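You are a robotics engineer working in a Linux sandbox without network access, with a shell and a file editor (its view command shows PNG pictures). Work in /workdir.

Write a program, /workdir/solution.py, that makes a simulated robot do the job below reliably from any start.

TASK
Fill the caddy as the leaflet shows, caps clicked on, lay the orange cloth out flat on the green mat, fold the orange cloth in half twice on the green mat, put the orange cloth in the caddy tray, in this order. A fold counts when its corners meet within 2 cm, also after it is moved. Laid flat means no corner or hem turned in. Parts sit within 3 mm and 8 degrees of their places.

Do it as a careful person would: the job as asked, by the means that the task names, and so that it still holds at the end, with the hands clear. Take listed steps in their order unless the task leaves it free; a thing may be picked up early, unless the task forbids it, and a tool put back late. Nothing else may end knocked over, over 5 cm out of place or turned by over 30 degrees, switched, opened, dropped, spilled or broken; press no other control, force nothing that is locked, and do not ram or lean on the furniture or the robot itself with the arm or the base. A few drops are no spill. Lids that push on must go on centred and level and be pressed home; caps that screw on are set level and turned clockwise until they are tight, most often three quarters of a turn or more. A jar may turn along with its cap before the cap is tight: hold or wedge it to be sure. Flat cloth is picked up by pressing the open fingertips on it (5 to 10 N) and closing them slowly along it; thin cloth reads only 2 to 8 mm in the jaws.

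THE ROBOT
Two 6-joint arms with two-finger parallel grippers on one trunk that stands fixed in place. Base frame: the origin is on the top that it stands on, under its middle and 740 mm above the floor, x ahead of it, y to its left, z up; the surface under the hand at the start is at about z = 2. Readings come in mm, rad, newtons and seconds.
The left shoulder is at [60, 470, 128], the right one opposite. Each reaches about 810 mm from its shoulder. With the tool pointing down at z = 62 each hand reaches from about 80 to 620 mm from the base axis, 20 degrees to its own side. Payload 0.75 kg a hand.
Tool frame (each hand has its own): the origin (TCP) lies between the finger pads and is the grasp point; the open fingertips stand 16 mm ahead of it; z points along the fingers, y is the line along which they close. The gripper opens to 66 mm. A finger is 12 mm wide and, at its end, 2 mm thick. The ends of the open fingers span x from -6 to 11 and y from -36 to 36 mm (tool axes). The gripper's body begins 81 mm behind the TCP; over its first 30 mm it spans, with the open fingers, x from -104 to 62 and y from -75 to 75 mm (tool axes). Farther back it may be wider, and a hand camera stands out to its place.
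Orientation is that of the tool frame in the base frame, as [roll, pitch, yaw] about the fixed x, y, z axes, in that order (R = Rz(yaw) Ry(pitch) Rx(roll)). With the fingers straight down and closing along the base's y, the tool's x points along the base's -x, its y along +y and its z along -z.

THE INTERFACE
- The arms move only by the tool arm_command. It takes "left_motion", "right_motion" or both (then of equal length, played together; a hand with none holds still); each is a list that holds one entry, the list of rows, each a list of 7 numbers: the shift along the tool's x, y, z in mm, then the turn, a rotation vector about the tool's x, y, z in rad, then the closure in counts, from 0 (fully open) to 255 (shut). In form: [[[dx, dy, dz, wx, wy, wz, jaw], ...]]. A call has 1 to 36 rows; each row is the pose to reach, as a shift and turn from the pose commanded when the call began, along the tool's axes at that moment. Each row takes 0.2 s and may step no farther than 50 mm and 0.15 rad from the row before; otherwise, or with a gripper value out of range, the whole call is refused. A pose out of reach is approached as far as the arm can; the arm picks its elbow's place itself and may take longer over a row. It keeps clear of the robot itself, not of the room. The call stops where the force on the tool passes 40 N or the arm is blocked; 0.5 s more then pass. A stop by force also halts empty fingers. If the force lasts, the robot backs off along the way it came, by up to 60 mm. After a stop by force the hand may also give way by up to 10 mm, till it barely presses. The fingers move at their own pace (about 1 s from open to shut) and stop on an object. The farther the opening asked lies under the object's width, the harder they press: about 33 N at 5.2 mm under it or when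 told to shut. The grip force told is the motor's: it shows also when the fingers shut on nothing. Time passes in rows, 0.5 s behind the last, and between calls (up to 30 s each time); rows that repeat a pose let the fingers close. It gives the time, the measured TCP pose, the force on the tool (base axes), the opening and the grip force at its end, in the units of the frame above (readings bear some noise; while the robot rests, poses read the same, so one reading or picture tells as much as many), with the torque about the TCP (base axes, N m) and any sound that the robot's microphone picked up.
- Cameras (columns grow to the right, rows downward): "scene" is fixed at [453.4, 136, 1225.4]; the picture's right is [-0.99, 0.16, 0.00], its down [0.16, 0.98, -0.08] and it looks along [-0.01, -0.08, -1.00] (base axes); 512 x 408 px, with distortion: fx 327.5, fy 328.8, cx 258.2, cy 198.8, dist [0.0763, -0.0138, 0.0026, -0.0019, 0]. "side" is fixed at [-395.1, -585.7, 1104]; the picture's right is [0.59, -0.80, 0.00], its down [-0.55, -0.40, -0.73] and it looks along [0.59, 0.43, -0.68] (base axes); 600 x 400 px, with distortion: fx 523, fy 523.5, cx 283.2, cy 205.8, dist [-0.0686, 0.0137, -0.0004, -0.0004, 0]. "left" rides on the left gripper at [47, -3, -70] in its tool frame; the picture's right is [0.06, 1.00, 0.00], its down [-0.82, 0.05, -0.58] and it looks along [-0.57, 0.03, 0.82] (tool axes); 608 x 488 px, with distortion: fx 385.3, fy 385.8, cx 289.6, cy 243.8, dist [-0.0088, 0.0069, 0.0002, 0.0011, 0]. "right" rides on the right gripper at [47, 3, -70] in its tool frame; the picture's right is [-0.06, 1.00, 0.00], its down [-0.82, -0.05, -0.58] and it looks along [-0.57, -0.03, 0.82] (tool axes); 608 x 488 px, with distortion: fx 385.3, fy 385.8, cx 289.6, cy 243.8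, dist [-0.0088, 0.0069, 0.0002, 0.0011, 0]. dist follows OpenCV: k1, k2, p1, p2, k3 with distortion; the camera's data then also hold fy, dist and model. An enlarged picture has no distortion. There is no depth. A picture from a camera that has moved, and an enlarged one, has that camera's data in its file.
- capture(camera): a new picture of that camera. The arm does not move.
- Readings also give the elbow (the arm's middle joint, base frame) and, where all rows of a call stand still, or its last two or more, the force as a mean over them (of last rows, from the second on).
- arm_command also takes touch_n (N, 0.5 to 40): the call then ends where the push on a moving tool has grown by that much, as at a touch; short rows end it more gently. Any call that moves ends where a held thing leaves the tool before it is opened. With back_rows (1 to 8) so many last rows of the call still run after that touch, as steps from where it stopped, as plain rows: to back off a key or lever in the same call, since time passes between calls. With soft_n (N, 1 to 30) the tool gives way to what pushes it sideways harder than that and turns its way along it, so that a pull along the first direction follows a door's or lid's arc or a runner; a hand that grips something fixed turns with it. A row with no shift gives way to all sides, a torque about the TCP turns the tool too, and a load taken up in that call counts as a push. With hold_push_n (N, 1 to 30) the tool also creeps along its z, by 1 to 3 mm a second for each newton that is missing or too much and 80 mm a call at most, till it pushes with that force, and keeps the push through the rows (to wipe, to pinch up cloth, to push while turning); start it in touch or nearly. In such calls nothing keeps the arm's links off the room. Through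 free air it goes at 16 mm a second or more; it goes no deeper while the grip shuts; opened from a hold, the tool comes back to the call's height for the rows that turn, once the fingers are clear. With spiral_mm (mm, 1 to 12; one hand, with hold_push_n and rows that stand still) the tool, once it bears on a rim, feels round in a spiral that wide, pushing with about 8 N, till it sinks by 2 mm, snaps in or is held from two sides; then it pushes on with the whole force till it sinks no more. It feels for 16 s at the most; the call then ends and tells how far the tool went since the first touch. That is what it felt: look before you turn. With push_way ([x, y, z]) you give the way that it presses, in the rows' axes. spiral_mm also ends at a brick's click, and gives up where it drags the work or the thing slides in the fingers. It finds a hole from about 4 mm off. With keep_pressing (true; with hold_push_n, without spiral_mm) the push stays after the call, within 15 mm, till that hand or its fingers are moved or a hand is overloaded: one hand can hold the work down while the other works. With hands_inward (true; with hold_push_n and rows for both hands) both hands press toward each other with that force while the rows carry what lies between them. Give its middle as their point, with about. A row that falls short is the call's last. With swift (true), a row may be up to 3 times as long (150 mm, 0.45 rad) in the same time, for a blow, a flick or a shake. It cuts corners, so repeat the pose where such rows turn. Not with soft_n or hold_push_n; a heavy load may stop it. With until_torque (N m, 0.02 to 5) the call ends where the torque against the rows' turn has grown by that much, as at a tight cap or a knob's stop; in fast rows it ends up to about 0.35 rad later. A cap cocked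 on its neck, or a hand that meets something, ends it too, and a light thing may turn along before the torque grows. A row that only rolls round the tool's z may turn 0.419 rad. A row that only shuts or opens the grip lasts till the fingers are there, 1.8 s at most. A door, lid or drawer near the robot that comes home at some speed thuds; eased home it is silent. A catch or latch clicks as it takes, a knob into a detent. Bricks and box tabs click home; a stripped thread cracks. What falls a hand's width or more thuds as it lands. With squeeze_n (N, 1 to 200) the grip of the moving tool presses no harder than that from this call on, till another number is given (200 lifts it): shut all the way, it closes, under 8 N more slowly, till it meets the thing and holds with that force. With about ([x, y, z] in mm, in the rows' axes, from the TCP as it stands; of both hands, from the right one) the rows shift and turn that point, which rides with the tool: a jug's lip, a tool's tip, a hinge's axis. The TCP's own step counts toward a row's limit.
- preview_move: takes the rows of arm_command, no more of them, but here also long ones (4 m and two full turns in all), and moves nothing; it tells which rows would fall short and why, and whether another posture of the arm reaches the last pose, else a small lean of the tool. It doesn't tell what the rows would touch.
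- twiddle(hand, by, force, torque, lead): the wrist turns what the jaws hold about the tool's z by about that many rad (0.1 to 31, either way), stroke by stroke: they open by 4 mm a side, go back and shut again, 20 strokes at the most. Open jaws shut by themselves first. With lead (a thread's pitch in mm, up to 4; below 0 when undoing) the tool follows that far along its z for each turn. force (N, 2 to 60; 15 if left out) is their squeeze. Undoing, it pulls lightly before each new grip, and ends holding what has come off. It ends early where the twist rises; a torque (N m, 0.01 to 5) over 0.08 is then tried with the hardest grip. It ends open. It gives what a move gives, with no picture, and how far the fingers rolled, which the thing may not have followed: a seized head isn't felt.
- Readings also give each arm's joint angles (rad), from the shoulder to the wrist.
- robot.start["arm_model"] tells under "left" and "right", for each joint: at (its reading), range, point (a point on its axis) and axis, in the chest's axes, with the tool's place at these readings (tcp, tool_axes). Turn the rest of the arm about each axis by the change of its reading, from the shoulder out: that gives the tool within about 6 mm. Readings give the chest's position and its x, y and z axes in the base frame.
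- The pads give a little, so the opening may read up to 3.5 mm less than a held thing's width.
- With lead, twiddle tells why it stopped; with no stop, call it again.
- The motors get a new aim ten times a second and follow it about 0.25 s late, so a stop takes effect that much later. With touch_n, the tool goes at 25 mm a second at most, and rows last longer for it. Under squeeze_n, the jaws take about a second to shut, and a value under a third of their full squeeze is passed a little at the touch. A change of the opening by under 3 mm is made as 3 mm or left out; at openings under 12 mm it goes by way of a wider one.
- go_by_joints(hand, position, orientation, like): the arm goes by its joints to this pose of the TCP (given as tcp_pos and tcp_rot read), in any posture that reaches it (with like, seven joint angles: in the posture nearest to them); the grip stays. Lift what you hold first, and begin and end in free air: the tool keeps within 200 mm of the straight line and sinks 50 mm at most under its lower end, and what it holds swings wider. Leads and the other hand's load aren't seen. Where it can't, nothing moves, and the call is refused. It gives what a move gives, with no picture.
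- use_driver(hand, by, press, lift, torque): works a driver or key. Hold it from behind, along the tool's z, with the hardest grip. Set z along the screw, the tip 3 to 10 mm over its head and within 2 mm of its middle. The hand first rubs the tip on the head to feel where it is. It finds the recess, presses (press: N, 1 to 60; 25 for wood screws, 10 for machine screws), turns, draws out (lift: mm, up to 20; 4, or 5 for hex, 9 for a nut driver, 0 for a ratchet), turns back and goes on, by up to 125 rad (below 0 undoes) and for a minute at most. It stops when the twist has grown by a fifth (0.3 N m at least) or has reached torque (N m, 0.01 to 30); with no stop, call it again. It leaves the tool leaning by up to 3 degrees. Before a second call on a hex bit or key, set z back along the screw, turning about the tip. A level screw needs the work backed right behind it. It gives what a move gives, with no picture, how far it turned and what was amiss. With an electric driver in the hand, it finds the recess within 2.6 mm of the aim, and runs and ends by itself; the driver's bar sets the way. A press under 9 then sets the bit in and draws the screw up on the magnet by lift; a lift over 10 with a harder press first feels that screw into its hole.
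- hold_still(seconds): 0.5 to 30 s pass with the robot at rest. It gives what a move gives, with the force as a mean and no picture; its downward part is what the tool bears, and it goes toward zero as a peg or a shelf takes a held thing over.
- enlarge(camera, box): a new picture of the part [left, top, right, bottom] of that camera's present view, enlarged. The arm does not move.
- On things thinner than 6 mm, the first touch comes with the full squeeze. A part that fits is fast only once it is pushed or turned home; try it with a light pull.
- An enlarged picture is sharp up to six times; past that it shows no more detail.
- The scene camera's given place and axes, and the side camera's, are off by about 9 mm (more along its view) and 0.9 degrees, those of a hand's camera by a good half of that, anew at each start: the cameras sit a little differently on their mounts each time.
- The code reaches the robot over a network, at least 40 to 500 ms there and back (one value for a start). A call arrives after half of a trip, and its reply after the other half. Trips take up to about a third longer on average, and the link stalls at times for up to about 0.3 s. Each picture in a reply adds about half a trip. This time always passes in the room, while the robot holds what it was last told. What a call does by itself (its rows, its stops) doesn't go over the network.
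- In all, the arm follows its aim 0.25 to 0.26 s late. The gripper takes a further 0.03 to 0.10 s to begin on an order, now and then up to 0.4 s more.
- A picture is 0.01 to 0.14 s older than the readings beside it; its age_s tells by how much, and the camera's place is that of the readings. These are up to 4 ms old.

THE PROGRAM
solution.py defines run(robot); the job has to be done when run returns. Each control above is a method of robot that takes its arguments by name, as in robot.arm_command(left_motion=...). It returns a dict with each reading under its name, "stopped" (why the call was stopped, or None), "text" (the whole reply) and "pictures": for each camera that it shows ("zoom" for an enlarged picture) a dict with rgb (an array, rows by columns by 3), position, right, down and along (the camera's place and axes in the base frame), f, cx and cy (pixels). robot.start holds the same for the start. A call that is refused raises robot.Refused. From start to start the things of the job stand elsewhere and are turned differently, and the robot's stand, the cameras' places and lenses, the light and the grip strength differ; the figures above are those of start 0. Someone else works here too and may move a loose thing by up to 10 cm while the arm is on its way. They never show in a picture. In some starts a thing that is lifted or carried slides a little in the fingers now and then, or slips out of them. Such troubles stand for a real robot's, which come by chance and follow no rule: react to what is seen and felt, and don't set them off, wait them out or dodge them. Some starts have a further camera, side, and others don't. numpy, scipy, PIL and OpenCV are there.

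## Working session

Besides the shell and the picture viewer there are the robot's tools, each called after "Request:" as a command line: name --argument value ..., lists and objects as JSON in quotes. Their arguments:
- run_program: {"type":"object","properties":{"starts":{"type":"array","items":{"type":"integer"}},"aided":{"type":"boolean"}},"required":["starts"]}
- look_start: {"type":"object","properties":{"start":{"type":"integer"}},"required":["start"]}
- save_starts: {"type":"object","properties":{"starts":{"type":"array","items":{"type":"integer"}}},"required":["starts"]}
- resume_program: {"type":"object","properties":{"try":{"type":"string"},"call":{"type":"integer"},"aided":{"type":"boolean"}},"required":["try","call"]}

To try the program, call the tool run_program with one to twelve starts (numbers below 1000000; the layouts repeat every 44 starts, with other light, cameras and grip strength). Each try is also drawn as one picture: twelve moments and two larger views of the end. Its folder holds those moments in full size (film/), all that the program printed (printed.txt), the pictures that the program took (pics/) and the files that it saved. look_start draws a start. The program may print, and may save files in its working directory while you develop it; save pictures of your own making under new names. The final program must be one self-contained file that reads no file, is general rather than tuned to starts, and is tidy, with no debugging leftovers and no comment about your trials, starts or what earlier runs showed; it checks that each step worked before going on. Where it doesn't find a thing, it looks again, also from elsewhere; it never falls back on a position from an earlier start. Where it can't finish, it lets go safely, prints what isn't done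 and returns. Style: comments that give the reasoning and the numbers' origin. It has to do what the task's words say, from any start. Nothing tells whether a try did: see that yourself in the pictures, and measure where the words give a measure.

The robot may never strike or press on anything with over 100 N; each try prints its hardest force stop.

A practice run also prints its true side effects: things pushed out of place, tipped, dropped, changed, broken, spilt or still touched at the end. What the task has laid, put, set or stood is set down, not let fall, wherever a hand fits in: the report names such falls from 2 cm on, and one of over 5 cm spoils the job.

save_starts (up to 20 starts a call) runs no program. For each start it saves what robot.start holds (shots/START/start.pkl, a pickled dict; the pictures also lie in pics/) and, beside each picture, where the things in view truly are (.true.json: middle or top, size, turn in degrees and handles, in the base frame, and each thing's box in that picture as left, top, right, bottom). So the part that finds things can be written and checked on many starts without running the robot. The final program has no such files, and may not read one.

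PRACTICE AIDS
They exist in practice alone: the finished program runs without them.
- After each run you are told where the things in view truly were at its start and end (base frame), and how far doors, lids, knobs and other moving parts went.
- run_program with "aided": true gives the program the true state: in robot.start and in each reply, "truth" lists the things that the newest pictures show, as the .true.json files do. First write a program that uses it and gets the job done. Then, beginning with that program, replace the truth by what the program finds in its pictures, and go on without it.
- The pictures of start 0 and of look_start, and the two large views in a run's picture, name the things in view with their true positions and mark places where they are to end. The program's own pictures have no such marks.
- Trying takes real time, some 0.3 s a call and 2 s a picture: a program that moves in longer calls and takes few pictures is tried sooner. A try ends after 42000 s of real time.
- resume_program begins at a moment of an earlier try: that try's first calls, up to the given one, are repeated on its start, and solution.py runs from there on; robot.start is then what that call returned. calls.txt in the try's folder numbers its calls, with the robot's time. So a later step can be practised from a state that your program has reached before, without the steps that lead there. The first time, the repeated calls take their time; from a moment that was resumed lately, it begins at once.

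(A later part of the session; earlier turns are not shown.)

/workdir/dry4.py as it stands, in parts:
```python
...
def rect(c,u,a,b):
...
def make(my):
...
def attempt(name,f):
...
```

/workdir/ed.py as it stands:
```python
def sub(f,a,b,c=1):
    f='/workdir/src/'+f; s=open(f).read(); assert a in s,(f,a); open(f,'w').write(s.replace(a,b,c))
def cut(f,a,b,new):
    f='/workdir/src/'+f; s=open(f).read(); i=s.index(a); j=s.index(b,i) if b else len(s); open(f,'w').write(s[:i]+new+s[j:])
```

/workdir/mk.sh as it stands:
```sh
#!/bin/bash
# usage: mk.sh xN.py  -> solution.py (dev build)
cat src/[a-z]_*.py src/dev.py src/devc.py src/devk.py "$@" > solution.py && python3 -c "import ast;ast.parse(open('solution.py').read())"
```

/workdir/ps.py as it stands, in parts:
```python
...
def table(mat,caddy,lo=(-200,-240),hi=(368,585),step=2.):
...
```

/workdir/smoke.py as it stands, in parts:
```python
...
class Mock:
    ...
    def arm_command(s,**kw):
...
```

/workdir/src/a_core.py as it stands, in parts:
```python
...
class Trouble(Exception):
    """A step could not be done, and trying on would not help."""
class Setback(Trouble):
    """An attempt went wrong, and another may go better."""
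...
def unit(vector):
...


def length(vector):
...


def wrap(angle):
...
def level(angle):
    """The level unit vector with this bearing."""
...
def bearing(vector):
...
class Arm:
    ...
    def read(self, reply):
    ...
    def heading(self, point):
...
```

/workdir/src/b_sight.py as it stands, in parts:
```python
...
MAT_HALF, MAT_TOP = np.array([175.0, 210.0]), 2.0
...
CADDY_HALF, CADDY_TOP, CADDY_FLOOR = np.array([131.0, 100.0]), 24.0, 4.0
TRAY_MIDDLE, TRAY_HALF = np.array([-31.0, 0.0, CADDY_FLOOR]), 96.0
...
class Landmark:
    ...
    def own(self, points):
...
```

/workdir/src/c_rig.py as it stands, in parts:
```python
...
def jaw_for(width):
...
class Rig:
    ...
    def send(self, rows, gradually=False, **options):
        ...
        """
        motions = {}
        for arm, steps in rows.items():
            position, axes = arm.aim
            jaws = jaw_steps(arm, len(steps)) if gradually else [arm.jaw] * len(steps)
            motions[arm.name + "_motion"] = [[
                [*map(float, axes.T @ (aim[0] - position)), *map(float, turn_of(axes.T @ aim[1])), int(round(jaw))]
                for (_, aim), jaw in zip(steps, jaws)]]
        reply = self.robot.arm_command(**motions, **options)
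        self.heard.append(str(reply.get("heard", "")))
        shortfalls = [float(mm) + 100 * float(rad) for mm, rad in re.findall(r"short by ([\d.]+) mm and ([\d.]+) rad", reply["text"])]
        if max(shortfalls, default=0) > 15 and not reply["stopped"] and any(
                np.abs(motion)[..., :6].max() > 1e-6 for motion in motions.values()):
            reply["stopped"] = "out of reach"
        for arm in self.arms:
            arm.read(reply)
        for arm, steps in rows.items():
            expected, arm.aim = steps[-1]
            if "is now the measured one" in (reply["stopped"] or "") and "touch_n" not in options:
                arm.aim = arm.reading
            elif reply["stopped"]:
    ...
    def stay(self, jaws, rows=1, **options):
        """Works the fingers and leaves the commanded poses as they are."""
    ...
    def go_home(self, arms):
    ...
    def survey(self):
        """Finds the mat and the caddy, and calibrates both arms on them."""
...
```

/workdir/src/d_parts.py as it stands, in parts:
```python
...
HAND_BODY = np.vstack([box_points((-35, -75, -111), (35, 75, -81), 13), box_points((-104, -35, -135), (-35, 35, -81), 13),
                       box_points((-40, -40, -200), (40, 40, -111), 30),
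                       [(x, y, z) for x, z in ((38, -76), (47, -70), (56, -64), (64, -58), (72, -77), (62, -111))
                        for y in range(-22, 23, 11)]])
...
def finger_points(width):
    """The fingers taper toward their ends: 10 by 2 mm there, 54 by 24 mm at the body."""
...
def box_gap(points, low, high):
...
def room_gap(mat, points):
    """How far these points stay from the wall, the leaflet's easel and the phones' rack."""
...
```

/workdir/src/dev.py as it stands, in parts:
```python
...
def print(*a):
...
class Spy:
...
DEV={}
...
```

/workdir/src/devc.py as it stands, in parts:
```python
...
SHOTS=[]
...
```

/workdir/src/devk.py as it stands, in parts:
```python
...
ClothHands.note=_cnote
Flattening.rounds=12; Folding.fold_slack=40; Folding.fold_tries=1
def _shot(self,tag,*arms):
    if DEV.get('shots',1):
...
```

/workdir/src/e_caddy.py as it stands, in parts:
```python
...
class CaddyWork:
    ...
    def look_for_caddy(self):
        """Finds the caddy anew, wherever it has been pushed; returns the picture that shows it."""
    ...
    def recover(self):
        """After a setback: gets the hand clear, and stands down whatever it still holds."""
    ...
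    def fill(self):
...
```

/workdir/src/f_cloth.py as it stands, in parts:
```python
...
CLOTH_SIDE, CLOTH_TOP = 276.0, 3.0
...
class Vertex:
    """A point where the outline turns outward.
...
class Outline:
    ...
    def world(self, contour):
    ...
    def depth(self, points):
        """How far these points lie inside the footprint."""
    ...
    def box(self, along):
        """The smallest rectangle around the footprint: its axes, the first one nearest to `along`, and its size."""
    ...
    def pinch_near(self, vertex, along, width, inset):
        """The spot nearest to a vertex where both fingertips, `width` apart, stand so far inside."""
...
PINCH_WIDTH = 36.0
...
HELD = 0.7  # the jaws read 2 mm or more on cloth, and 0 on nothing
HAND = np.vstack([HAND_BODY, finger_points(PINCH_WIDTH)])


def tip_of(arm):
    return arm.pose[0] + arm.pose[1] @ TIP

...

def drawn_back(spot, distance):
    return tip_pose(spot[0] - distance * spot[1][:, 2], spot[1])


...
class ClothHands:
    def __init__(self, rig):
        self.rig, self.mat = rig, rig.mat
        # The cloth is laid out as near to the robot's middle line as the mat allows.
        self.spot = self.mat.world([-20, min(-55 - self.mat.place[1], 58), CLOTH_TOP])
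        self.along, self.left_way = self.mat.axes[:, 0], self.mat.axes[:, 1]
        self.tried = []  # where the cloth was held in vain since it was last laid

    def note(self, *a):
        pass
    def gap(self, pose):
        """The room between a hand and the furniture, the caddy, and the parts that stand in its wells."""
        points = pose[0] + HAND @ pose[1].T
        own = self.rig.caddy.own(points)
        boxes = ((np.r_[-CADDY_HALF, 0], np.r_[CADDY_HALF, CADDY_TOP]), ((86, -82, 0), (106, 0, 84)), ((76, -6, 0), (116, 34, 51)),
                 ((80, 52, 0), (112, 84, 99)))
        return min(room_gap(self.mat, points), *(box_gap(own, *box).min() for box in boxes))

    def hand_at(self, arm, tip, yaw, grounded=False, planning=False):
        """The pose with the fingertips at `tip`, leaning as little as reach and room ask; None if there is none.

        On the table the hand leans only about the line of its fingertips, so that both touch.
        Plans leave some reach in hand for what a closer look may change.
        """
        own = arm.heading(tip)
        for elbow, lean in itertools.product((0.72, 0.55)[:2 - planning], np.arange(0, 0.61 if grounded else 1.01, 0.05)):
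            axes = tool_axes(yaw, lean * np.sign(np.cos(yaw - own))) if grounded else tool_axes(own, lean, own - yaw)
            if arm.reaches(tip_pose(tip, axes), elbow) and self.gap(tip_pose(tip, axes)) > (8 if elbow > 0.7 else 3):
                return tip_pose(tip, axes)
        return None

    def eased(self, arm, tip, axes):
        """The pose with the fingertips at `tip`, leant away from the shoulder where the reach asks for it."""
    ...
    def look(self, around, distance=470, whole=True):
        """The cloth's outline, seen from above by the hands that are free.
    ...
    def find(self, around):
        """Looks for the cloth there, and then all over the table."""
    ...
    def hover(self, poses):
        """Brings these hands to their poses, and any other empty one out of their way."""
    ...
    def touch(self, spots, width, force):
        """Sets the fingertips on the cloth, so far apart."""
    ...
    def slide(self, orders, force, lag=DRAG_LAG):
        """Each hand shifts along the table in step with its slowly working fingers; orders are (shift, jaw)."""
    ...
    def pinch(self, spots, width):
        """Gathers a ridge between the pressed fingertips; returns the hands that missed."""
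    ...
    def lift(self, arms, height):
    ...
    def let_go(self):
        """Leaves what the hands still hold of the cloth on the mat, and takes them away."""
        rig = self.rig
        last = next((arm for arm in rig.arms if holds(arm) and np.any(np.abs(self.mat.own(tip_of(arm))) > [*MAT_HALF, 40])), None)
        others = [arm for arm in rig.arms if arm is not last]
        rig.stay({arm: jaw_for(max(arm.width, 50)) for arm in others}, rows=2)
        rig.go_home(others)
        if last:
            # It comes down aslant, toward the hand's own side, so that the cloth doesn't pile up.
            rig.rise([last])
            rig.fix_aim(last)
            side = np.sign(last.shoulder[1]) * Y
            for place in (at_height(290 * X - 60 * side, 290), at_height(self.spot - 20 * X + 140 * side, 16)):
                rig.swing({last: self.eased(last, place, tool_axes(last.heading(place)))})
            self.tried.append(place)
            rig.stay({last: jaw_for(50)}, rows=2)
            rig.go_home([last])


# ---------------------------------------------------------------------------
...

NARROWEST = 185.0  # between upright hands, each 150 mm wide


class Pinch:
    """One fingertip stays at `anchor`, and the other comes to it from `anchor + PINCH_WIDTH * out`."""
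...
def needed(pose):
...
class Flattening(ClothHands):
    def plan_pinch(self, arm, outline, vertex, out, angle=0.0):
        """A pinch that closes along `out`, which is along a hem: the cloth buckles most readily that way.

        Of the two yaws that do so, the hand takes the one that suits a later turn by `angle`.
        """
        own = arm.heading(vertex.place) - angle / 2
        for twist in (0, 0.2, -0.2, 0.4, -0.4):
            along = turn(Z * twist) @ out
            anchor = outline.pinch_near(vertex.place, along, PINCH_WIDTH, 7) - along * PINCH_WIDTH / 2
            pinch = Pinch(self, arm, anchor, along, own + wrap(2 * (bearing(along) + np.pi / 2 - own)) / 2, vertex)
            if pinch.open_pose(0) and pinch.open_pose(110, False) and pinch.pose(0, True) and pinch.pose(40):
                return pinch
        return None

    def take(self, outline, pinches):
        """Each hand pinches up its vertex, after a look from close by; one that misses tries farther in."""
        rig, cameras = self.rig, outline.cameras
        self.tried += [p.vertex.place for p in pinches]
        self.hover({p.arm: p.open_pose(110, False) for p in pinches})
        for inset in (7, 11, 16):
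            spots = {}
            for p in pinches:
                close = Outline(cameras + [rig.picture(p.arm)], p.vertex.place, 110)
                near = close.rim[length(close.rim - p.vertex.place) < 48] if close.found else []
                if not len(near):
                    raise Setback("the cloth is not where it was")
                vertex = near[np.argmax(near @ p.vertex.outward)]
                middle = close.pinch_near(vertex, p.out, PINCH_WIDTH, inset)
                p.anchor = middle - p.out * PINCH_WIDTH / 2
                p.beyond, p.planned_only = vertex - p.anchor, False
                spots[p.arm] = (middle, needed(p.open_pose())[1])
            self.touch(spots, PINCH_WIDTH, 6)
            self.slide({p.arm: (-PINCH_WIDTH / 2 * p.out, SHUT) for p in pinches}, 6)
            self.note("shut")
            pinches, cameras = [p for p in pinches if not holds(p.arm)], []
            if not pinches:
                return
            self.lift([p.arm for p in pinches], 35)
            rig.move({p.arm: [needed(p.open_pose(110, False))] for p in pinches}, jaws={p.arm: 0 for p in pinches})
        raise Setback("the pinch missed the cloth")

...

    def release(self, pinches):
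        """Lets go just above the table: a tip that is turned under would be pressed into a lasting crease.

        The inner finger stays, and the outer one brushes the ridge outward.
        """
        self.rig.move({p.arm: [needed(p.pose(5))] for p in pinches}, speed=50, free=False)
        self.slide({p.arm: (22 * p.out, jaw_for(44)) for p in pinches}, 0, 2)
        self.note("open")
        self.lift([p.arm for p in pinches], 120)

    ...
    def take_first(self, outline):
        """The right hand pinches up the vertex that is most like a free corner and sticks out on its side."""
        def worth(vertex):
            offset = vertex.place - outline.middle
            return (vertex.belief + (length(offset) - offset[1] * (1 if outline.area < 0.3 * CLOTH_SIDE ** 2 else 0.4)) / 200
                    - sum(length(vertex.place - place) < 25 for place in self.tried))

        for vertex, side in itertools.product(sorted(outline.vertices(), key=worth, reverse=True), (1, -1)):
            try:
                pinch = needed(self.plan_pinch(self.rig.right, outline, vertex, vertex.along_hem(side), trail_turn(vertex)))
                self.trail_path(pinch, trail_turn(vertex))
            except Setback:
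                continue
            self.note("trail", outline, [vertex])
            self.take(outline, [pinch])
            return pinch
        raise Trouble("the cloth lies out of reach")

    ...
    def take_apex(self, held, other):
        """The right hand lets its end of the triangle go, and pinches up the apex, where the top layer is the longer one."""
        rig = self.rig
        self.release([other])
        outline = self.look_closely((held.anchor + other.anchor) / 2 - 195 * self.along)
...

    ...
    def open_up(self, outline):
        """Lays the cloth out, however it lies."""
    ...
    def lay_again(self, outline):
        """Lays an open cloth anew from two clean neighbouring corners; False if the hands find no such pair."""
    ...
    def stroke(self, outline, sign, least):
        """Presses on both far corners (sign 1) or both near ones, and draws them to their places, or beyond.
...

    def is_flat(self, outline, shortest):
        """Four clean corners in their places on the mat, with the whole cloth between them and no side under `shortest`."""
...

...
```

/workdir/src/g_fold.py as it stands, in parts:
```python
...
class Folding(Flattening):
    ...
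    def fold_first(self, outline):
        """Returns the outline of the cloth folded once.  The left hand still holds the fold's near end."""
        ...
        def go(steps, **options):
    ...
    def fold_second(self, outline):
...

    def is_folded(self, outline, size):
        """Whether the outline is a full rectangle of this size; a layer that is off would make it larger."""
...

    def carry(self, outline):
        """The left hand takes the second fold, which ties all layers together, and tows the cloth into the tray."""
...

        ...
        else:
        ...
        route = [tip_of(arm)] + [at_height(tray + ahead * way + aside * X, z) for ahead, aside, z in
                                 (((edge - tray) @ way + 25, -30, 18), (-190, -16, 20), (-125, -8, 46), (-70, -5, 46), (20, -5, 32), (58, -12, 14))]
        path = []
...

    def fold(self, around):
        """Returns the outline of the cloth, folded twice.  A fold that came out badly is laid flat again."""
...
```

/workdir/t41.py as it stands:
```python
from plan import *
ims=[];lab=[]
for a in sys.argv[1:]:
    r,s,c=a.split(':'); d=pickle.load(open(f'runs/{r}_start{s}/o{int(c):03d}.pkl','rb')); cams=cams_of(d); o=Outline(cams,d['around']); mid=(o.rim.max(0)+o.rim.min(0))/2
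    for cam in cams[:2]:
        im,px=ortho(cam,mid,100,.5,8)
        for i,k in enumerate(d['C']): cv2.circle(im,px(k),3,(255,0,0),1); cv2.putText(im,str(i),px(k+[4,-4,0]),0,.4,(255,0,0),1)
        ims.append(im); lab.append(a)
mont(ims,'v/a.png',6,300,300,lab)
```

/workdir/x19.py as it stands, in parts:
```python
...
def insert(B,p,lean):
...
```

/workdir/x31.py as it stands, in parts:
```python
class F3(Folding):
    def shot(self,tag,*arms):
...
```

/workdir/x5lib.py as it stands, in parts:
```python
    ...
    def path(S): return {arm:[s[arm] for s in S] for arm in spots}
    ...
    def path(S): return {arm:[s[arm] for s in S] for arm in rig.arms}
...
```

```bash
cd /workdir; cat > fq.py <<'E'
# fq.py RUNS : fold quality table
import sys,glob,re,numpy as np
for r in sys.argv[1:]:
  for f in sorted(glob.glob(f'runs/{r}_start*/out.txt')):
    row=[]
    for l in open(f):
        m=re.match(r'K #(\d+) .*\|box \[(\d+)\. +(\d+)\.\] fill ([\d.]+).*\|(\[\[.*\]\]) (\S+) (\S+)',l)
        if m:
            C=np.array(eval(m[5]),float); D=np.linalg.norm(C[:,None]-C,axis=-1); D2=np.linalg.norm((C[:,None]-C)[...,:2],axis=-1)
            if D.max()>200: sp='%2.0f'%np.sort(D,1)[:,1].max()
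            else: sp='%2.0f/%2.0f z%2.0f'%(D.max(),D2.max(),C[:,2].max())
            row.append(f'#{m[1]} {m[2]}x{m[3]} {m[4][1:]} {sp}')
    if row: print(f[5:-8].replace('_start',':').ljust(7),' | '.join(row))
E
python3 fq.py 050 051 053 054 055 | head -30
```

```text
050:4   #428 280x145 .958 16 | #455 136x137 .986 17/16 z 7 | #474 147x139 .947 20/20 z13
050:7   #432 282x147 .961  3 | #453 141x137 .950 20/11 z19 | #472 147x137 .957 13/ 9 z15
051:14  #210 283x147 .959  6 | #230 138x137 .964 22/17 z17 | #248 149x138 .953 27/24 z19
051:19  #153 280x146 .954  3 | #172 136x137 .949 11/11 z 5 | #189 150x137 .941  8/ 8 z 8
051:22  #150 281x143 .964  7 | #176 135x137 .979 13/13 z 8 | #197 149x137 .932 19/19 z 9
051:9   #186 281x146 .950  5 | #213 137x139 .969 17/15 z13 | #233 151x142 .930 15/14 z12
053:19  #196 284x146 .961 10 | #217 138x141 .959 19/19 z 7 | #236 154x136 .943 12/12 z11
053:22  #344 282x146 .955  5 | #369 137x136 .981 12/12 z 5 | #387 148x137 .945 14/13 z11
054:1   #153 281x146 .956  3 | #174 137x140 .976  8/ 6 z 8 | #193 150x137 .945 12/11 z10
054:10  #212 287x145 .936 20 | #236 144x139 .958 25/24 z12 | #255 159x134 .888 32/31 z12
054:14  #160 281x146 .954  6 | #182 139x137 .941 22/16 z19 | #200 151x138 .926 29/24 z20
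054:22  #211 283x147 .954  4 | #231 135x140 .970 12/11 z10 | #250 149x134 .955  9/ 9 z11
054:3   #166 280x146 .954  7 | #191 140x138 .931 18/13 z19 | #210 151x132 .947 16/ 7 z20
054:33  #145 282x145 .946  9
054:38  #168 283x146 .961  6 | #189 138x143 .967 13/13 z 6 | #207 146x134 .956  6/ 4 z11
055:1   #165 284x144 .960 13 | #201 134x138 .914 83/83 z15 | #224 154x139 .909 72/71 z21
055:23  #211 283x144 .959  6 | #247 142x139 .947 22/21 z21 | #269 148x133 .945 19/13 z22
055:3   #165 280x145 .961  6 | #192 136x137 .956 10/ 8 z 9 | #215 149x138 .936 17/17 z 9
055:33  #175 279x146 .928  9
055:9   #159 281x145 .961  5 | #194 139x137 .960 11/ 9 z12 | #216 146x138 .961 15/14 z12
```

```bash
cd /workdir; python3 t41.py 051:14:230 054:14:182 055:23:247 054:3:191 050:7:453 054:1:174 051:14:248 054:14:200 055:23:269 | head
```

```text
(no output)
```

View /workdir/v/a.png

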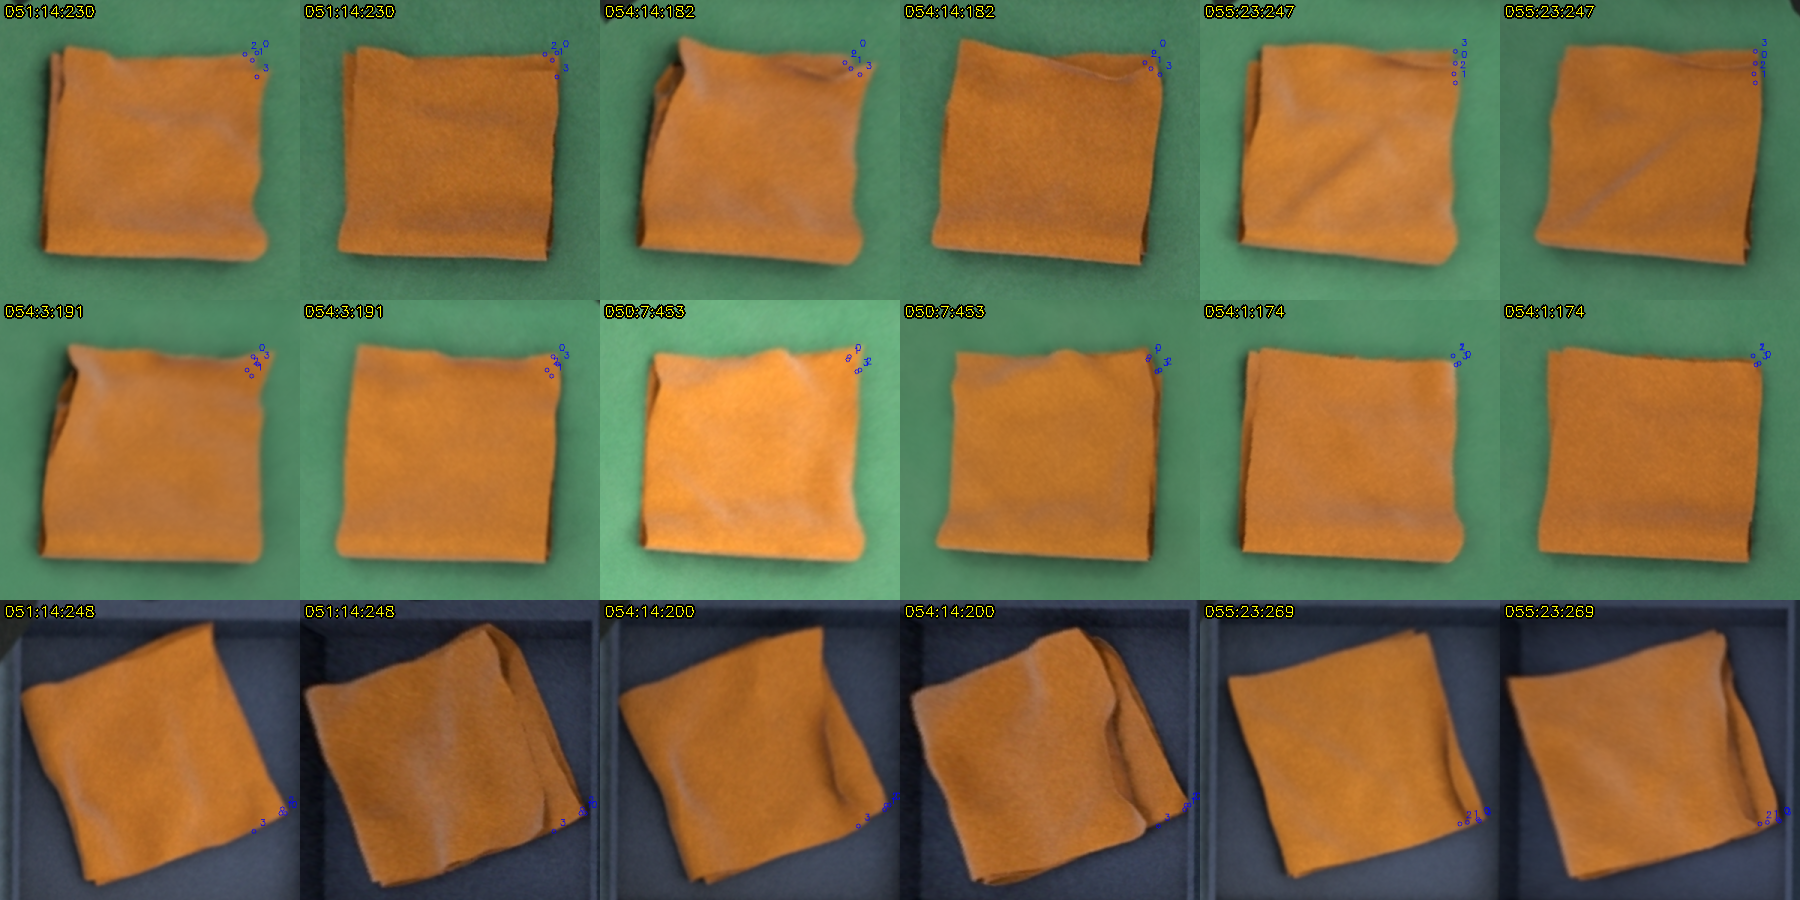

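```bash
cd /workdir; cp src/g_fold.py g_fold_v8.py; cat > /tmp/e.py <<'E'
import sys; sys.path.insert(0,'/workdir')
from ed import *
F='f_cloth.py'
sub(F,'''def drawn_back(spot, distance):''','''def yaw_along(way, near):
    """Of the two yaws at which the fingers close along this way, the one nearer to `near`."""
    return near + wrap(2 * (bearing(way) + np.pi / 2 - near)) / 2


def drawn_back(spot, distance):''')
sub(F,'''own + wrap(2 * (bearing(along) + np.pi / 2 - own)) / 2, vertex)''','''yaw_along(along, own), vertex)''')
sub(F,'''        self.tried = []  # where the cloth was held in vain since it was last laid
''','''        self.tried = []  # where the cloth was held in vain since it was last laid
        self.busy = False  # whether the hands may still be at the cloth
''')
# first pinch farther in
sub(F,'''    def take(self, outline, pinches):
        """Each hand pinches up its vertex, after a look from close by; one that misses tries farther in."""''','''    def take(self, outline, pinches, spare=0.0):
        """Each hand pinches up its vertex, after a look from close by; one that misses tries farther in.

        So much of the tip as `spare` says stays outside the fingers.
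        """''')
sub(F,'''middle = close.pinch_near(vertex, p.out, PINCH_WIDTH, inset)''','''middle = close.pinch_near(vertex - (spare and spare + PINCH_WIDTH / 2) * p.out, p.out, PINCH_WIDTH, inset)''')
sub(F,'''            self.take(outline, [pinch])
            return pinch
        raise Trouble("the cloth lies out of reach")''','''            # On the soft heap, a finger on the very tip would tuck that under for good.
            self.take(outline, [pinch], 16)
            return pinch
        self.fetch(outline)
        raise Setback("the cloth lay out of the right hand's reach")

    def fetch(self, outline):
        """Takes hold of the cloth anywhere, so that let_go() brings it to the mat."""
        for place in sorted(outline.rim[::25], key=lambda place: length(place - self.spot)):
            tip = outline.pinch_near(place, Y, 44, 12) + 14 * Z
            for arm in self.rig.arms:
                pose = self.hand_at(arm, tip, yaw_along(Y, arm.heading(tip)), True)
                if pose and outline.depth(tip) > 10:
                    self.hover({arm: self.eased(arm, tip + 110 * Z, pose[1])})
                    self.pinch({arm: (tip, pose[1])}, 44)
                    self.lift([arm], 90)
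                    return
        raise Trouble("the cloth lies out of reach")''')
sub(F,'''    def release(self, pinches):''','''    def release(self, pinches, height=5):''')
sub(F,'''[needed(p.pose(5))]''','''[needed(p.pose(height))]''')
sub(F,'''        self.release([other])''','''        self.release([other], 10)''')
sub(F,'''            rig.stay({last: jaw_for(50)}, rows=2)
            rig.go_home([last])
''','''            rig.stay({last: jaw_for(50)}, rows=2)
            rig.go_home([last])
        self.busy = False
''')
s=open('/workdir/src/'+F).read(); i=s.index('    def is_flat(self')
s=s[:i]+'''    def flaws_when_laid(self, outline, shortest):
        """The corners' flaws, if they are in their places on the mat, with the whole cloth between them; else None."""
        corners = outline.corners(X)
        sides = length(corners - np.roll(corners, 1, 0))
        flaws = np.array([Vertex(outline.rim, corner).flaw for corner in corners])
        off = np.abs(self.mat.own(corners) - self.mat.own(self.spot))[:, :2] - CLOTH_SIDE / 2
        self.note("square %.3f sides %s flaws %s off %.0f hidden %d" % (outline.area / CLOTH_SIDE ** 2, sides.round(), np.round(flaws, 1), np.abs(off).max(), len(outline.cut)))
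        laid = (outline.area > 0.96 * CLOTH_SIDE ** 2 and sides.min() > shortest and np.abs(off).max() < 22
                and np.all(np.abs(self.mat.own(corners)[:, :2]) < MAT_HALF))
        return flaws if laid else None

    def flatten(self, around):
        """Returns the outline of the cloth, flat on the mat."""
        strokes = lays = blunt = sign = 0
        for _ in range(FLATTEN_ROUNDS):
            try:
                if self.busy:
                    self.let_go()
                outline = self.find(around)
                around = outline.middle
                # A low wrinkle that three strokes have left in a hem is put up with.
                flaws = self.flaws_when_laid(outline, CLOTH_SIDE - (9 if strokes < 3 else 16))
                if flaws is not None and flaws.max() < CLEAN:
                    return outline
                flaws = self.flaws_when_laid(outline, CLOTH_SIDE - 22)
                if flaws is not None and (flaws >= CLEAN).sum() == 1:
                    blunt += 1
                    if blunt > 6:
                        print("The tip of one corner of the cloth stays turned in.")
                        return outline
                self.busy = True
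                corners = outline.corners(X)
                sides = length(corners - np.roll(corners, 1, 0))
                if outline.area > 0.82 * CLOTH_SIDE ** 2 and sides[1::2].mean() > 243 and length(around - self.spot) < 75 and strokes < 4:
                    # The ends take turns, and the first is the one that has farther to go.  A hem
                    # that is turned under at the other end takes twice its width to unroll.
                    sign = -sign if strokes else np.sign((self.spot - around) @ self.along)
                    others = corners[[2, 3] if sign > 0 else [0, 1]]
                    strokes += 1
                    self.note("smooth", outline)
                    least = 36 if max(Vertex(outline.rim, c).flaw for c in others) > CLEAN else 8
                    self.stroke(outline, sign, np.clip(2 * (CLOTH_SIDE - 4 - sides[::2].mean()), least, 52))
                else:
                    strokes, lays, around = 0, lays + 1, self.spot
                    if lays > 2 or not self.lay_again(outline):
                        lays = 0
                        self.open_up(outline)
                self.busy = False
            except Setback as setback:
                self.note("setback %s" % setback)
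                self.busy = True
        raise Trouble("the cloth could not be laid flat")
'''
s=s.replace('''NARROWEST = 185.0  # between upright hands, each 150 mm wide
''','''NARROWEST = 185.0  # between upright hands, each 150 mm wide
CLEAN = 1.9  # a corner that lies flat has less flaw than this
FLATTEN_ROUNDS = 40
''').replace('''y=-415.0, CLOTH_TOP])

NARROWEST''','''y=-415.0, CLOTH_TOP])
NARROWEST''')
open('/workdir/src/'+F,'w').write(s)

G='g_fold.py'
cut(G,'''    def is_folded(self, outline, size):''','''    def carry(self, outline):''','''    def smooth_top(self, arm, corner, way):
        """One fingertip pins the folded cloth, and the other strokes its top layer out to the open corner."""
        start = corner - 62 * way + 8 * Z
        axes = needed(self.hand_at(arm, start + 22 * way, yaw_along(way, arm.heading(start)), True))[1]
        self.hover({arm: self.eased(arm, start + 80 * Z, axes)})
        self.touch({arm: (start, axes)}, 14, 3)
        self.slide({arm: (23 * way, jaw_for(60))}, 3)
        self.shot("ironed", arm)
        self.lift([arm], 110)

    def check_folded(self, outline, size, slack, fill):
        """The outline has to be a full rectangle of this size; a layer that is off makes it larger, or ragged."""
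        if not outline.found:
            raise Setback("the cloth is not where it was")
        measured = outline.box(X)[1]
        self.note("box %s fill %.3f hidden %d" % (measured.round(), outline.area / measured.prod(), len(outline.cut)), outline)
        if np.any(np.abs(measured - size) > slack) or outline.area < fill * measured.prod():
            raise Setback("the layers of the cloth do not lie on each other")

    def fold_twice(self, outline):
        """Returns the outline of the cloth, folded twice."""
        self.busy = True
        outline = self.fold_first(outline)
        # A fold stands up as a loop, and its outer side adds some 6 mm.
        self.check_folded(outline, (CLOTH_SIDE + 5, CLOTH_SIDE / 2 + 7), 10, 0.92)
        self.fold_second(outline)
        outline = self.find(self.middle + CLOTH_SIDE / 4 * self.along)
        self.check_folded(outline, CLOTH_SIDE / 2, 16, 0.9)
        axes = outline.box(X)[0]
        self.smooth_top(self.rig.right, outline.corners(X)[1] + axes @ [0, 7, 0], unit(axes @ [1, -0.4, 0]))
        outline = self.find(outline.middle)
        self.check_folded(outline, CLOTH_SIDE / 2, 10, 0.93)
        return outline

''')
s=open('/workdir/src/'+G).read(); i=s.index('    def fold(self, around):')
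s=s[:i]+'''    def check_in_tray(self):
        caddy = self.rig.caddy
        outline = self.look(caddy.world(TRAY_MIDDLE))
        self.check_folded(outline, CLOTH_SIDE / 2 + 4, 16, 0.91)
        out = np.abs(caddy.own(outline.rim) - TRAY_MIDDLE)[:, :2].max()
        self.note("out %.0f" % out)
        if out > TRAY_HALF + 5:
            raise Setback("the cloth lies over the tray's rim")
        return outline
'''
s=s.replace('''(((edge - tray) @ way + 25, -30, 18), (-190, -16, 20), (-125, -8, 46), (-70, -5, 46), (20, -5, 32), (58, -12, 14))''','''(((edge - tray) @ way + 25, -42, 18), (-190, -36, 20), (-125, -27, 46), (-70, -20, 46), (20, -10, 32), (58, -9, 14))''')
open('/workdir/src/'+G,'w').write(s)
sub('c_rig.py','''        reply = self.robot.arm_command(**motions, **options)
''','''        try:
            reply = self.robot.arm_command(**motions, **options)
        except self.robot.Refused as refusal:
            raise Setback("a move was refused: %s" % refusal)
''')
E
python3 /tmp/e.py; grep -n "TRAY" src/b_sight.py | head
cat > src/h_main.py <<'E'


# ---------------------------------------------------------------------------
# The job.
# ---------------------------------------------------------------------------

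FOLD_TRIES = 4


class Job:
    STEPS = ["fill the caddy", "lay the cloth out flat", "fold it in half twice", "put it in the tray"]

    def __init__(self, robot):
        self.rig = Rig(robot)
        self.parts, self.cloth, self.step = CaddyWork(self.rig), None, 0

    def do(self):
        self.rig.survey()
        self.parts.fill()
        self.rig.go_home(self.rig.arms)
        self.put_cloth_away()

    def put_cloth_away(self):
        """A cloth that is badly folded, or comes apart on its way, is laid out flat again."""
        cloth = self.cloth = Folding(self.rig)
        around = cloth.mat.world([0, -330, 0])
        for tries_left in range(FOLD_TRIES)[::-1]:
            self.step = 1
            outline = cloth.flatten(around)
            cloth.note("flat", outline)
            try:
                self.step, around = 2, cloth.middle
                outline = cloth.fold_twice(outline)
                self.step = 3
                self.parts.look_for_caddy()
                cloth.carry(outline)
                self.parts.look_for_caddy()
                cloth.dev_tray(cloth.check_in_tray())
                self.step = 4
                return
            except Setback as setback:
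                cloth.note("setback %s" % setback)
                if not tries_left:
                    raise

    def leave(self):
        """Sets down what the hands still hold, and takes them clear of everything."""
        for _ in range(3):
            try:
                if self.parts.load:
                    self.parts.recover()
                if self.cloth:
                    self.cloth.let_go()
                else:
                    self.rig.go_home(self.rig.arms)
                return
            except Trouble as trouble:
                print("The hands are not yet clear: %s." % trouble)


def run(robot):
    job = Job(robot)
    try:
        job.do()
        print("The job is done.")
    except Exception as trouble:  # Whatever went wrong, the hands still have to let go.
        print("Not done: %s (%s)." % (", ".join(job.STEPS[job.step:]), trouble))
    job.leave()
E
python3 - <<'E'
import sys; sys.path.insert(0,'/workdir')
from ed import *
sub('devk.py','Flattening.rounds=12; Folding.fold_slack=40; Folding.fold_tries=1\n','''def _tray(self,o):
    rig=self.rig; axes=o.box(-Y)[0]; corner=o.corners(-Y)[1]
    self.smooth_top(rig.left,corner+axes@[-6,9,0]+2*Z,unit(axes@[1,-.2,0])); self.check_in_tray()
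Folding.dev_tray=_tray
''')
E
cat > x40.py <<'E'
def run(robot):
    spy=Spy(robot); spy.quiet=True; DEV['shots']=1; DEV['cap']=CAP; job=Job(spy); DEV['rig']=job.rig
    try:
        try:
            if CLOTH_ONLY: job.rig.survey(); job.rig.caddy.empty=set(); job.put_cloth_away()
            else: job.do()
            print('DONE')
        except Exception: print(traceback.format_exc()); print('NOTDONE',job.step)
        job.leave()
    except Exception: print(traceback.format_exc())
    finally: pickle.dump(spy.log,open('log.pkl','wb')); pickle.dump(SHOTS,open('shots.pkl','wb'))
CAP=1050; CLOTH_ONLY=False
E
./mk.sh x40.py; cat dry5.py; sed -n 1,30p src/b_sight.py >/dev/null; grep -n "^CADDY\|^TRAY\|^WELLS\|^MAT" -A1 src/b_sight.py | head -20
```

```text
11:TRAY_MIDDLE, TRAY_HALF = np.array([-31.0, 0.0, CADDY_FLOOR]), 96.0
151:                  for first, last, out in sides(at_height(TRAY_MIDDLE, CADDY_TOP), np.full(2, TRAY_HALF), 6)
exec(open('/workdir/dry4.py').read().split("if len(sys.argv)==1")[0])
V=len(sys.argv)>1
def nt(s,tag,o=None,pair=()):
    S['tag']=tag=tag.split()[0]
    if V: print(tag,[a.q.round(1) for a in rig.arms],[a.pose[1][:,2].round(1) for a in rig.arms])
    if tag=='laid': S['poly']=rect(w.middle+dx/3*X,level(a/3),276,140)
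ClothHands.note=nt; Folding.trim=lambda *a:None
def sg(s,orders):
    for arm,(p,j) in orders.items(): s.rig.move({arm:[p]})
Folding.shift_and_grip=sg
for my in (-40,-90,-140)[:1 if V else 3]:
  for dx,a in ((0,0),(12,.12),(-15,-.12))[:1 if V else 3]:
    rig,w=make(my); print(my,dx,a); S['poly']=rect(w.spot+dx*X,level(a),276,276); o=w.look(w.spot)
    attempt('f',lambda:w.fold_second(w.fold_first(o)))
    S['poly']=rect(w.middle+(69+dx/3)*X,level(a/3),140,140); o=w.look(w.middle); attempt('carry',lambda:w.carry(o))
8:MAT_HALF, MAT_TOP = np.array([175.0, 210.0]), 2.0
9:MAT_COLOUR = np.array([0.59, 1.0, 0.74])
10:CADDY_HALF, CADDY_TOP, CADDY_FLOOR = np.array([131.0, 100.0]), 24.0, 4.0
11:TRAY_MIDDLE, TRAY_HALF = np.array([-31.0, 0.0, CADDY_FLOOR]), 96.0
12:WELLS = {1: (96.0, 68.0, 15.6), 2: (96.0, 14.0, 19.6), 3: (96.0, -34.0, 7.6), 4: (96.0, -72.0, 9.6)}
13-# The corner of each open fingertip that is nearest to the camera, in the tool's axes.
```

```bash
cd /workdir; cat > dry8.py <<'E'
exec(open('/workdir/dry4.py').read().split("if len(sys.argv)==1")[0])
Folding.trim=lambda *a:None; G['holds']=lambda a:a.jaw==255
for my in (-40,-90,-140):
  for dx,a in ((0,0),(12,.12),(-15,-.12)):
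    rig,w=make(my); print(my,dx,a)
    S['poly']=rect(w.middle+(69+dx/3)*X,level(a/3),140,140); o=w.look(w.middle); axes=o.box(X)[0]
    attempt('iron',lambda:w.smooth_top(rig.right, o.corners(X)[1] + axes @ [0, 7, 0], unit(axes @ [1, -0.4, 0]))); o=w.look(w.middle)
    attempt('carry',lambda:w.carry(o))
    S['poly']=rect(rig.caddy.world(TRAY_MIDDLE)-10*Y,level(.2+a),146,138); S['C']=S['poly'][:120:30]; o=w.look(rig.caddy.world(TRAY_MIDDLE)); w.check_in_tray=lambda:None
    attempt('tray',lambda:w.dev_tray(o))
    o=w.look(rig.caddy.world(TRAY_MIDDLE)); attempt('fetch',lambda:w.take_first(o)); print([tip_of(a).round() for a in rig.arms],[a.jaw for a in rig.arms]); attempt('letgo',w.let_go)
E
python3 dry8.py 2>&1 | cut -c1-200 | head -70
```

```text
-40 0 0
  TROUBLE tray tray a hand has no room there [36, 10, 2812, 2549, 2050] 
  TROUBLE fetch fetch the cloth lies out of reach [36, 11, 2138, 2152] 
[array([170., 373., 339.]), array([217.,  39., 275.])] [139, 23]
-40 12 0.12
  TROUBLE tray tray a hand has no room there [36, 10, 2812, 2549, 2050] 
  TROUBLE fetch fetch the cloth lies out of reach [36, 11, 2138, 2152] 
[array([170., 373., 339.]), array([217.,  39., 275.])] [139, 23]
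-40 -15 -0.12
  TROUBLE tray tray a hand has no room there [36, 10, 2812, 2549, 2050] 
  TROUBLE fetch fetch the cloth lies out of reach [36, 11, 2138, 2152] 
[array([170., 373., 339.]), array([217.,  39., 275.])] [139, 23]
-90 0 0
  TROUBLE tray tray a hand has no room there [36, 10, 2812, 2549, 2050] 
  TROUBLE fetch fetch the cloth lies out of reach [36, 11, 2138, 2152] 
[array([181., 338., 339.]), array([212.,  -9., 275.])] [139, 23]
-90 12 0.12
  TROUBLE tray tray a hand has no room there [36, 10, 2812, 2549, 2050] 
  TROUBLE fetch fetch the cloth lies out of reach [36, 11, 2138, 2152] 
[array([181., 338., 339.]), array([212.,  -9., 275.])] [139, 23]
-90 -15 -0.12
  TROUBLE tray tray a hand has no room there [36, 10, 2812, 2549, 2050] 
  TROUBLE fetch fetch the cloth lies out of reach [36, 11, 2138, 2152] 
[array([181., 338., 339.]), array([212.,  -9., 275.])] [139, 23]
-140 0 0
  TROUBLE tray tray a hand has no room there [36, 10, 2812, 2549, 2050] 
  TROUBLE fetch fetch the cloth lies out of reach [36, 11, 2138, 2152] 
[array([192., 299., 339.]), array([216., -30., 300.])] [139, 23]
-140 12 0.12
  TROUBLE tray tray a hand has no room there [36, 10, 2812, 2549, 2050] 
  TROUBLE fetch fetch the cloth lies out of reach [36, 11, 2138, 2152] 
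[array([192., 299., 339.]), array([216., -30., 300.])] [139, 23]
-140 -15 -0.12
  TROUBLE tray tray a hand has no room there [36, 10, 2812, 2549, 2050] 
  TROUBLE fetch fetch the cloth lies out of reach [36, 11, 2138, 2152] 
[array([192., 299., 339.]), array([216., -30., 300.])] [139, 23]
```

```bash
cd /workdir; cat > /tmp/e.py <<'E'
import sys; sys.path.insert(0,'/workdir')
from ed import *
F='f_cloth.py'
cut(F,'''        boxes = ((np.r_[-CADDY_HALF, 0]''','''    def hand_at(self''','''        return min(room_gap(self.mat, points), *(box_gap(own, *box).min() for box in FILLED_CADDY))

''')
sub(F,'''HAND = np.vstack([HAND_BODY, finger_points(PINCH_WIDTH)])
''','''HAND = np.vstack([HAND_BODY, finger_points(PINCH_WIDTH)])
# The tray's three walls, the block with the wells, and the parts that stand in them, as boxes in the caddy's axes.
FILLED_CADDY = [((-131, -100, 0), (-127, 100, 24)), ((-131, -100, 0), (65, -96, 24)), ((-131, 96, 0), (65, 100, 24)),
                ((65, -100, 0), (131, 100, 24)), ((86, -82, 0), (106, 0, 84)), ((76, -6, 0), (116, 34, 51)), ((80, 52, 0), (112, 84, 99))]
''')
E
python3 /tmp/e.py; ./mk.sh x40.py; python3 dry8.py 2>&1 | cut -c1-200 | head -50; grep -n "def finger_points" -A8 src/*.py; grep -n "def box_gap" -A5 src/*.py
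```

```text
-40 0 0
Traceback (most recent call last):
  File "/workdir/dry8.py", line 11, in <module>
    o=w.look(rig.caddy.world(TRAY_MIDDLE)); attempt('fetch',lambda:w.take_first(o)); print([tip_of(a).round() for a in rig.arms],[a.jaw for a in rig.arms]); attempt('letgo',w.let_go)
                                            ~~~~~~~^^^^^^^^^^^^^^^^^^^^^^^^^^^^^^^^
  File "<string>", line 36, in attempt
  File "/workdir/dry8.py", line 11, in <lambda>
    o=w.look(rig.caddy.world(TRAY_MIDDLE)); attempt('fetch',lambda:w.take_first(o)); print([tip_of(a).round() for a in rig.arms],[a.jaw for a in rig.arms]); attempt('letgo',w.let_go)
                                                                   ~~~~~~~~~~~~^^^
  File "<string>", line 2139, in take_first
  File "<string>", line 2148, in fetch
  File "<string>", line 1794, in depth
  File "<string>", line 127, in sample
RuntimeError: input and output rank must be > 0
src/d_parts.py:274:def finger_points(width):
src/d_parts.py-275-    """The fingers taper toward their ends: 10 by 2 mm there, 54 by 24 mm at the body."""
src/d_parts.py-276-    return np.array([(x, side * (width / 2 + out), TIP[2] - back) for back in (0, 8, 16, 28, 42, 60, 80)
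src/d_parts.py-277-                     for x in np.linspace(-2 - 0.25 * back, 8 + 0.2 * back, 2 + back // 25)
src/d_parts.py-278-                     for out in (0, min(2.5 + 0.3 * back, 24)) for side in (-1, 1)])
src/d_parts.py-279-
src/d_parts.py-280-
src/d_parts.py-281-def box_gap(points, low, high):
src/d_parts.py-282-    beyond = np.maximum(np.asarray(low) - points, points - np.asarray(high))
src/d_parts.py:281:def box_gap(points, low, high):
src/d_parts.py-282-    beyond = np.maximum(np.asarray(low) - points, points - np.asarray(high))
src/d_parts.py-283-    return length(np.maximum(beyond, 0)) + np.minimum(beyond.max(-1), 0)
src/d_parts.py-284-
src/d_parts.py-285-
src/d_parts.py-286-def room_gap(mat, points):
```

```bash
cd /workdir; python3 - <<'E'
import sys; sys.path.insert(0,'/workdir')
from ed import *
sub('f_cloth.py','outline.depth(tip) > 10','outline.depth([tip])[0] > 10')
E
./mk.sh x40.py; sed -i 's/for dx,a in ((0,0),(12,.12),(-15,-.12))/for dx,a in ((12,.12),(-15,-.12))/' dry8.py; python3 dry8.py 2>&1 | cut -c1-160 | head -50; sed -i "s/attempt('f',lambda:w.fold_second(w.fold_first(o)))/attempt('f',lambda:w.fold_second(w.fold_first(o)))/" dry5.py; python3 dry5.py | cut -c1-160 | head -30; python3 dry6.py | cut -c1-160 | head -30
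```

```text
-40 12 0.12
  TROUBLE fetch pinch the cloth lay out of the right hand's reach [36, 11, 2140] o=w.look(rig.caddy.world(TRAY_MIDDLE)); attempt('fetch',lambda:w.take_first(o))
[array([271., 222., 111.]), array([ 296., -397.,  264.])] [255, 23]
-40 -15 -0.12
  TROUBLE fetch pinch the cloth lay out of the right hand's reach [36, 11, 2140] o=w.look(rig.caddy.world(TRAY_MIDDLE)); attempt('fetch',lambda:w.take_first(o))
[array([337., 239., 111.]), array([ 296., -397.,  264.])] [255, 23]
-90 12 0.12
  TROUBLE fetch pinch the cloth lay out of the right hand's reach [36, 11, 2140] o=w.look(rig.caddy.world(TRAY_MIDDLE)); attempt('fetch',lambda:w.take_first(o))
[array([287., 178., 111.]), array([ 296., -397.,  264.])] [255, 23]
-90 -15 -0.12
  TROUBLE fetch pinch the cloth lay out of the right hand's reach [36, 11, 2140] o=w.look(rig.caddy.world(TRAY_MIDDLE)); attempt('fetch',lambda:w.take_first(o))
[array([328., 188., 111.]), array([ 296., -397.,  264.])] [255, 23]
-140 12 0.12
  TROUBLE fetch pinch the cloth lay out of the right hand's reach [36, 11, 2140] o=w.look(rig.caddy.world(TRAY_MIDDLE)); attempt('fetch',lambda:w.take_first(o))
[array([286., 127., 111.]), array([ 296., -397.,  264.])] [255, 23]
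  WARN letgo left [336.  56.  32.] elbow 0.87 pitch 1.19 step 0.12 gap 4
-140 -15 -0.12
[array([296., 397., 264.]), array([273., 112.,   7.])] [23, 255]
-40 0 0
-40 330 -400
    shut [('r', [337.0, -469.0], 'lean 0.00', 'q5 -0.9')]
    shut [('l', [221.0, -91.0], 'lean 0.05', 'q5 -0.5'), ('r', [230.0, -415.0], 'lean 0.00', 'q5 -0.4')]
    shut [('l', [408.0, 48.0], 'lean 0.00', 'q5 -0.0'), ('r', [235.0, -126.0], 'lean 0.00', 'q5 0.3')]
    shut [('l', [241.0, 70.0], 'lean 0.00', 'q5 0.4'), ('r', [242.0, -181.0], 'lean 0.00', 'q5 -0.6')]
  again True
    shut [('l', [470.0, 84.0], 'lean 0.00', 'q5 0.7'), ('r', [498.0, -160.0], 'lean 0.35', 'q5 -0.9')]
  again True
    shut [('l', [464.0, 57.0], 'lean 0.05', 'q5 0.9'), ('r', [433.0, -193.0], 'lean 0.00', 'q5 -0.8')]
  again True
-40 280 -457
    shut [('r', [327.0, -512.0], 'lean 0.00', 'q5 -1.8')]
    shut [('l', [278.0, -112.0], 'lean 0.25', 'q5 -0.5'), ('r', [230.0, -415.0], 'lean 0.00', 'q5 -0.5')]
    shut [('l', [409.0, 42.0], 'lean 0.00', 'q5 -0.2'), ('r', [234.0, -78.0], 'lean 0.00', 'q5 0.5')]
-40 420 -345
    shut [('r', [388.0, -410.0], 'lean 0.00', 'q5 -0.2')]
    shut [('l', [197.0, -162.0], 'lean 0.40', 'q5 -0.7'), ('r', [230.0, -415.0], 'lean 0.00', 'q5 -0.5')]
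    shut [('l', [410.0, 49.0], 'lean 0.00', 'q5 0.1'), ('r', [237.0, -150.0], 'lean 0.00', 'q5 0.2')]
-90 330 -400
    shut [('r', [337.0, -469.0], 'lean 0.00', 'q5 -0.9')]
    shut [('l', [221.0, -91.0], 'lean 0.05', 'q5 -0.5'), ('r', [230.0, -415.0], 'lean 0.00', 'q5 -0.4')]
    shut [('l', [408.0, 48.0], 'lean 0.00', 'q5 -0.0'), ('r', [235.0, -126.0], 'lean 0.00', 'q5 0.3')]
    shut [('l', [241.0, 70.0], 'lean 0.00', 'q5 0.4'), ('r', [242.0, -181.0], 'lean 0.00', 'q5 -0.6')]
  again True
    shut [('l', [244.0, 56.0], 'lean 0.00', 'q5 0.3'), ('r', [275.0, -192.0], 'lean 0.00', 'q5 -0.8')]
  again True
    shut [('l', [464.0, 57.0], 'lean 0.05', 'q5 0.9'), ('r', [433.0, -193.0], 'lean 0.00', 'q5 -0.8')]
  again True
-90 280 -457
    shut [('r', [327.0, -512.0], 'lean 0.00', 'q5 -1.8')]Traceback (most recent call last):
  File "/workdir/dry5.py", line 15, in <module>
    S['poly']=rect(w.middle+(69+dx/3)*X,level(a/3),140,140); o=w.look(w.middle); attempt('carry',lambda:w.carry(o))
                                                               ~~~~~~^^^^^^^^^^
  File "<string>", line 1915, in look
  File "<string>", line 720, in swing
ValueError: max() iterable argument is empty
```

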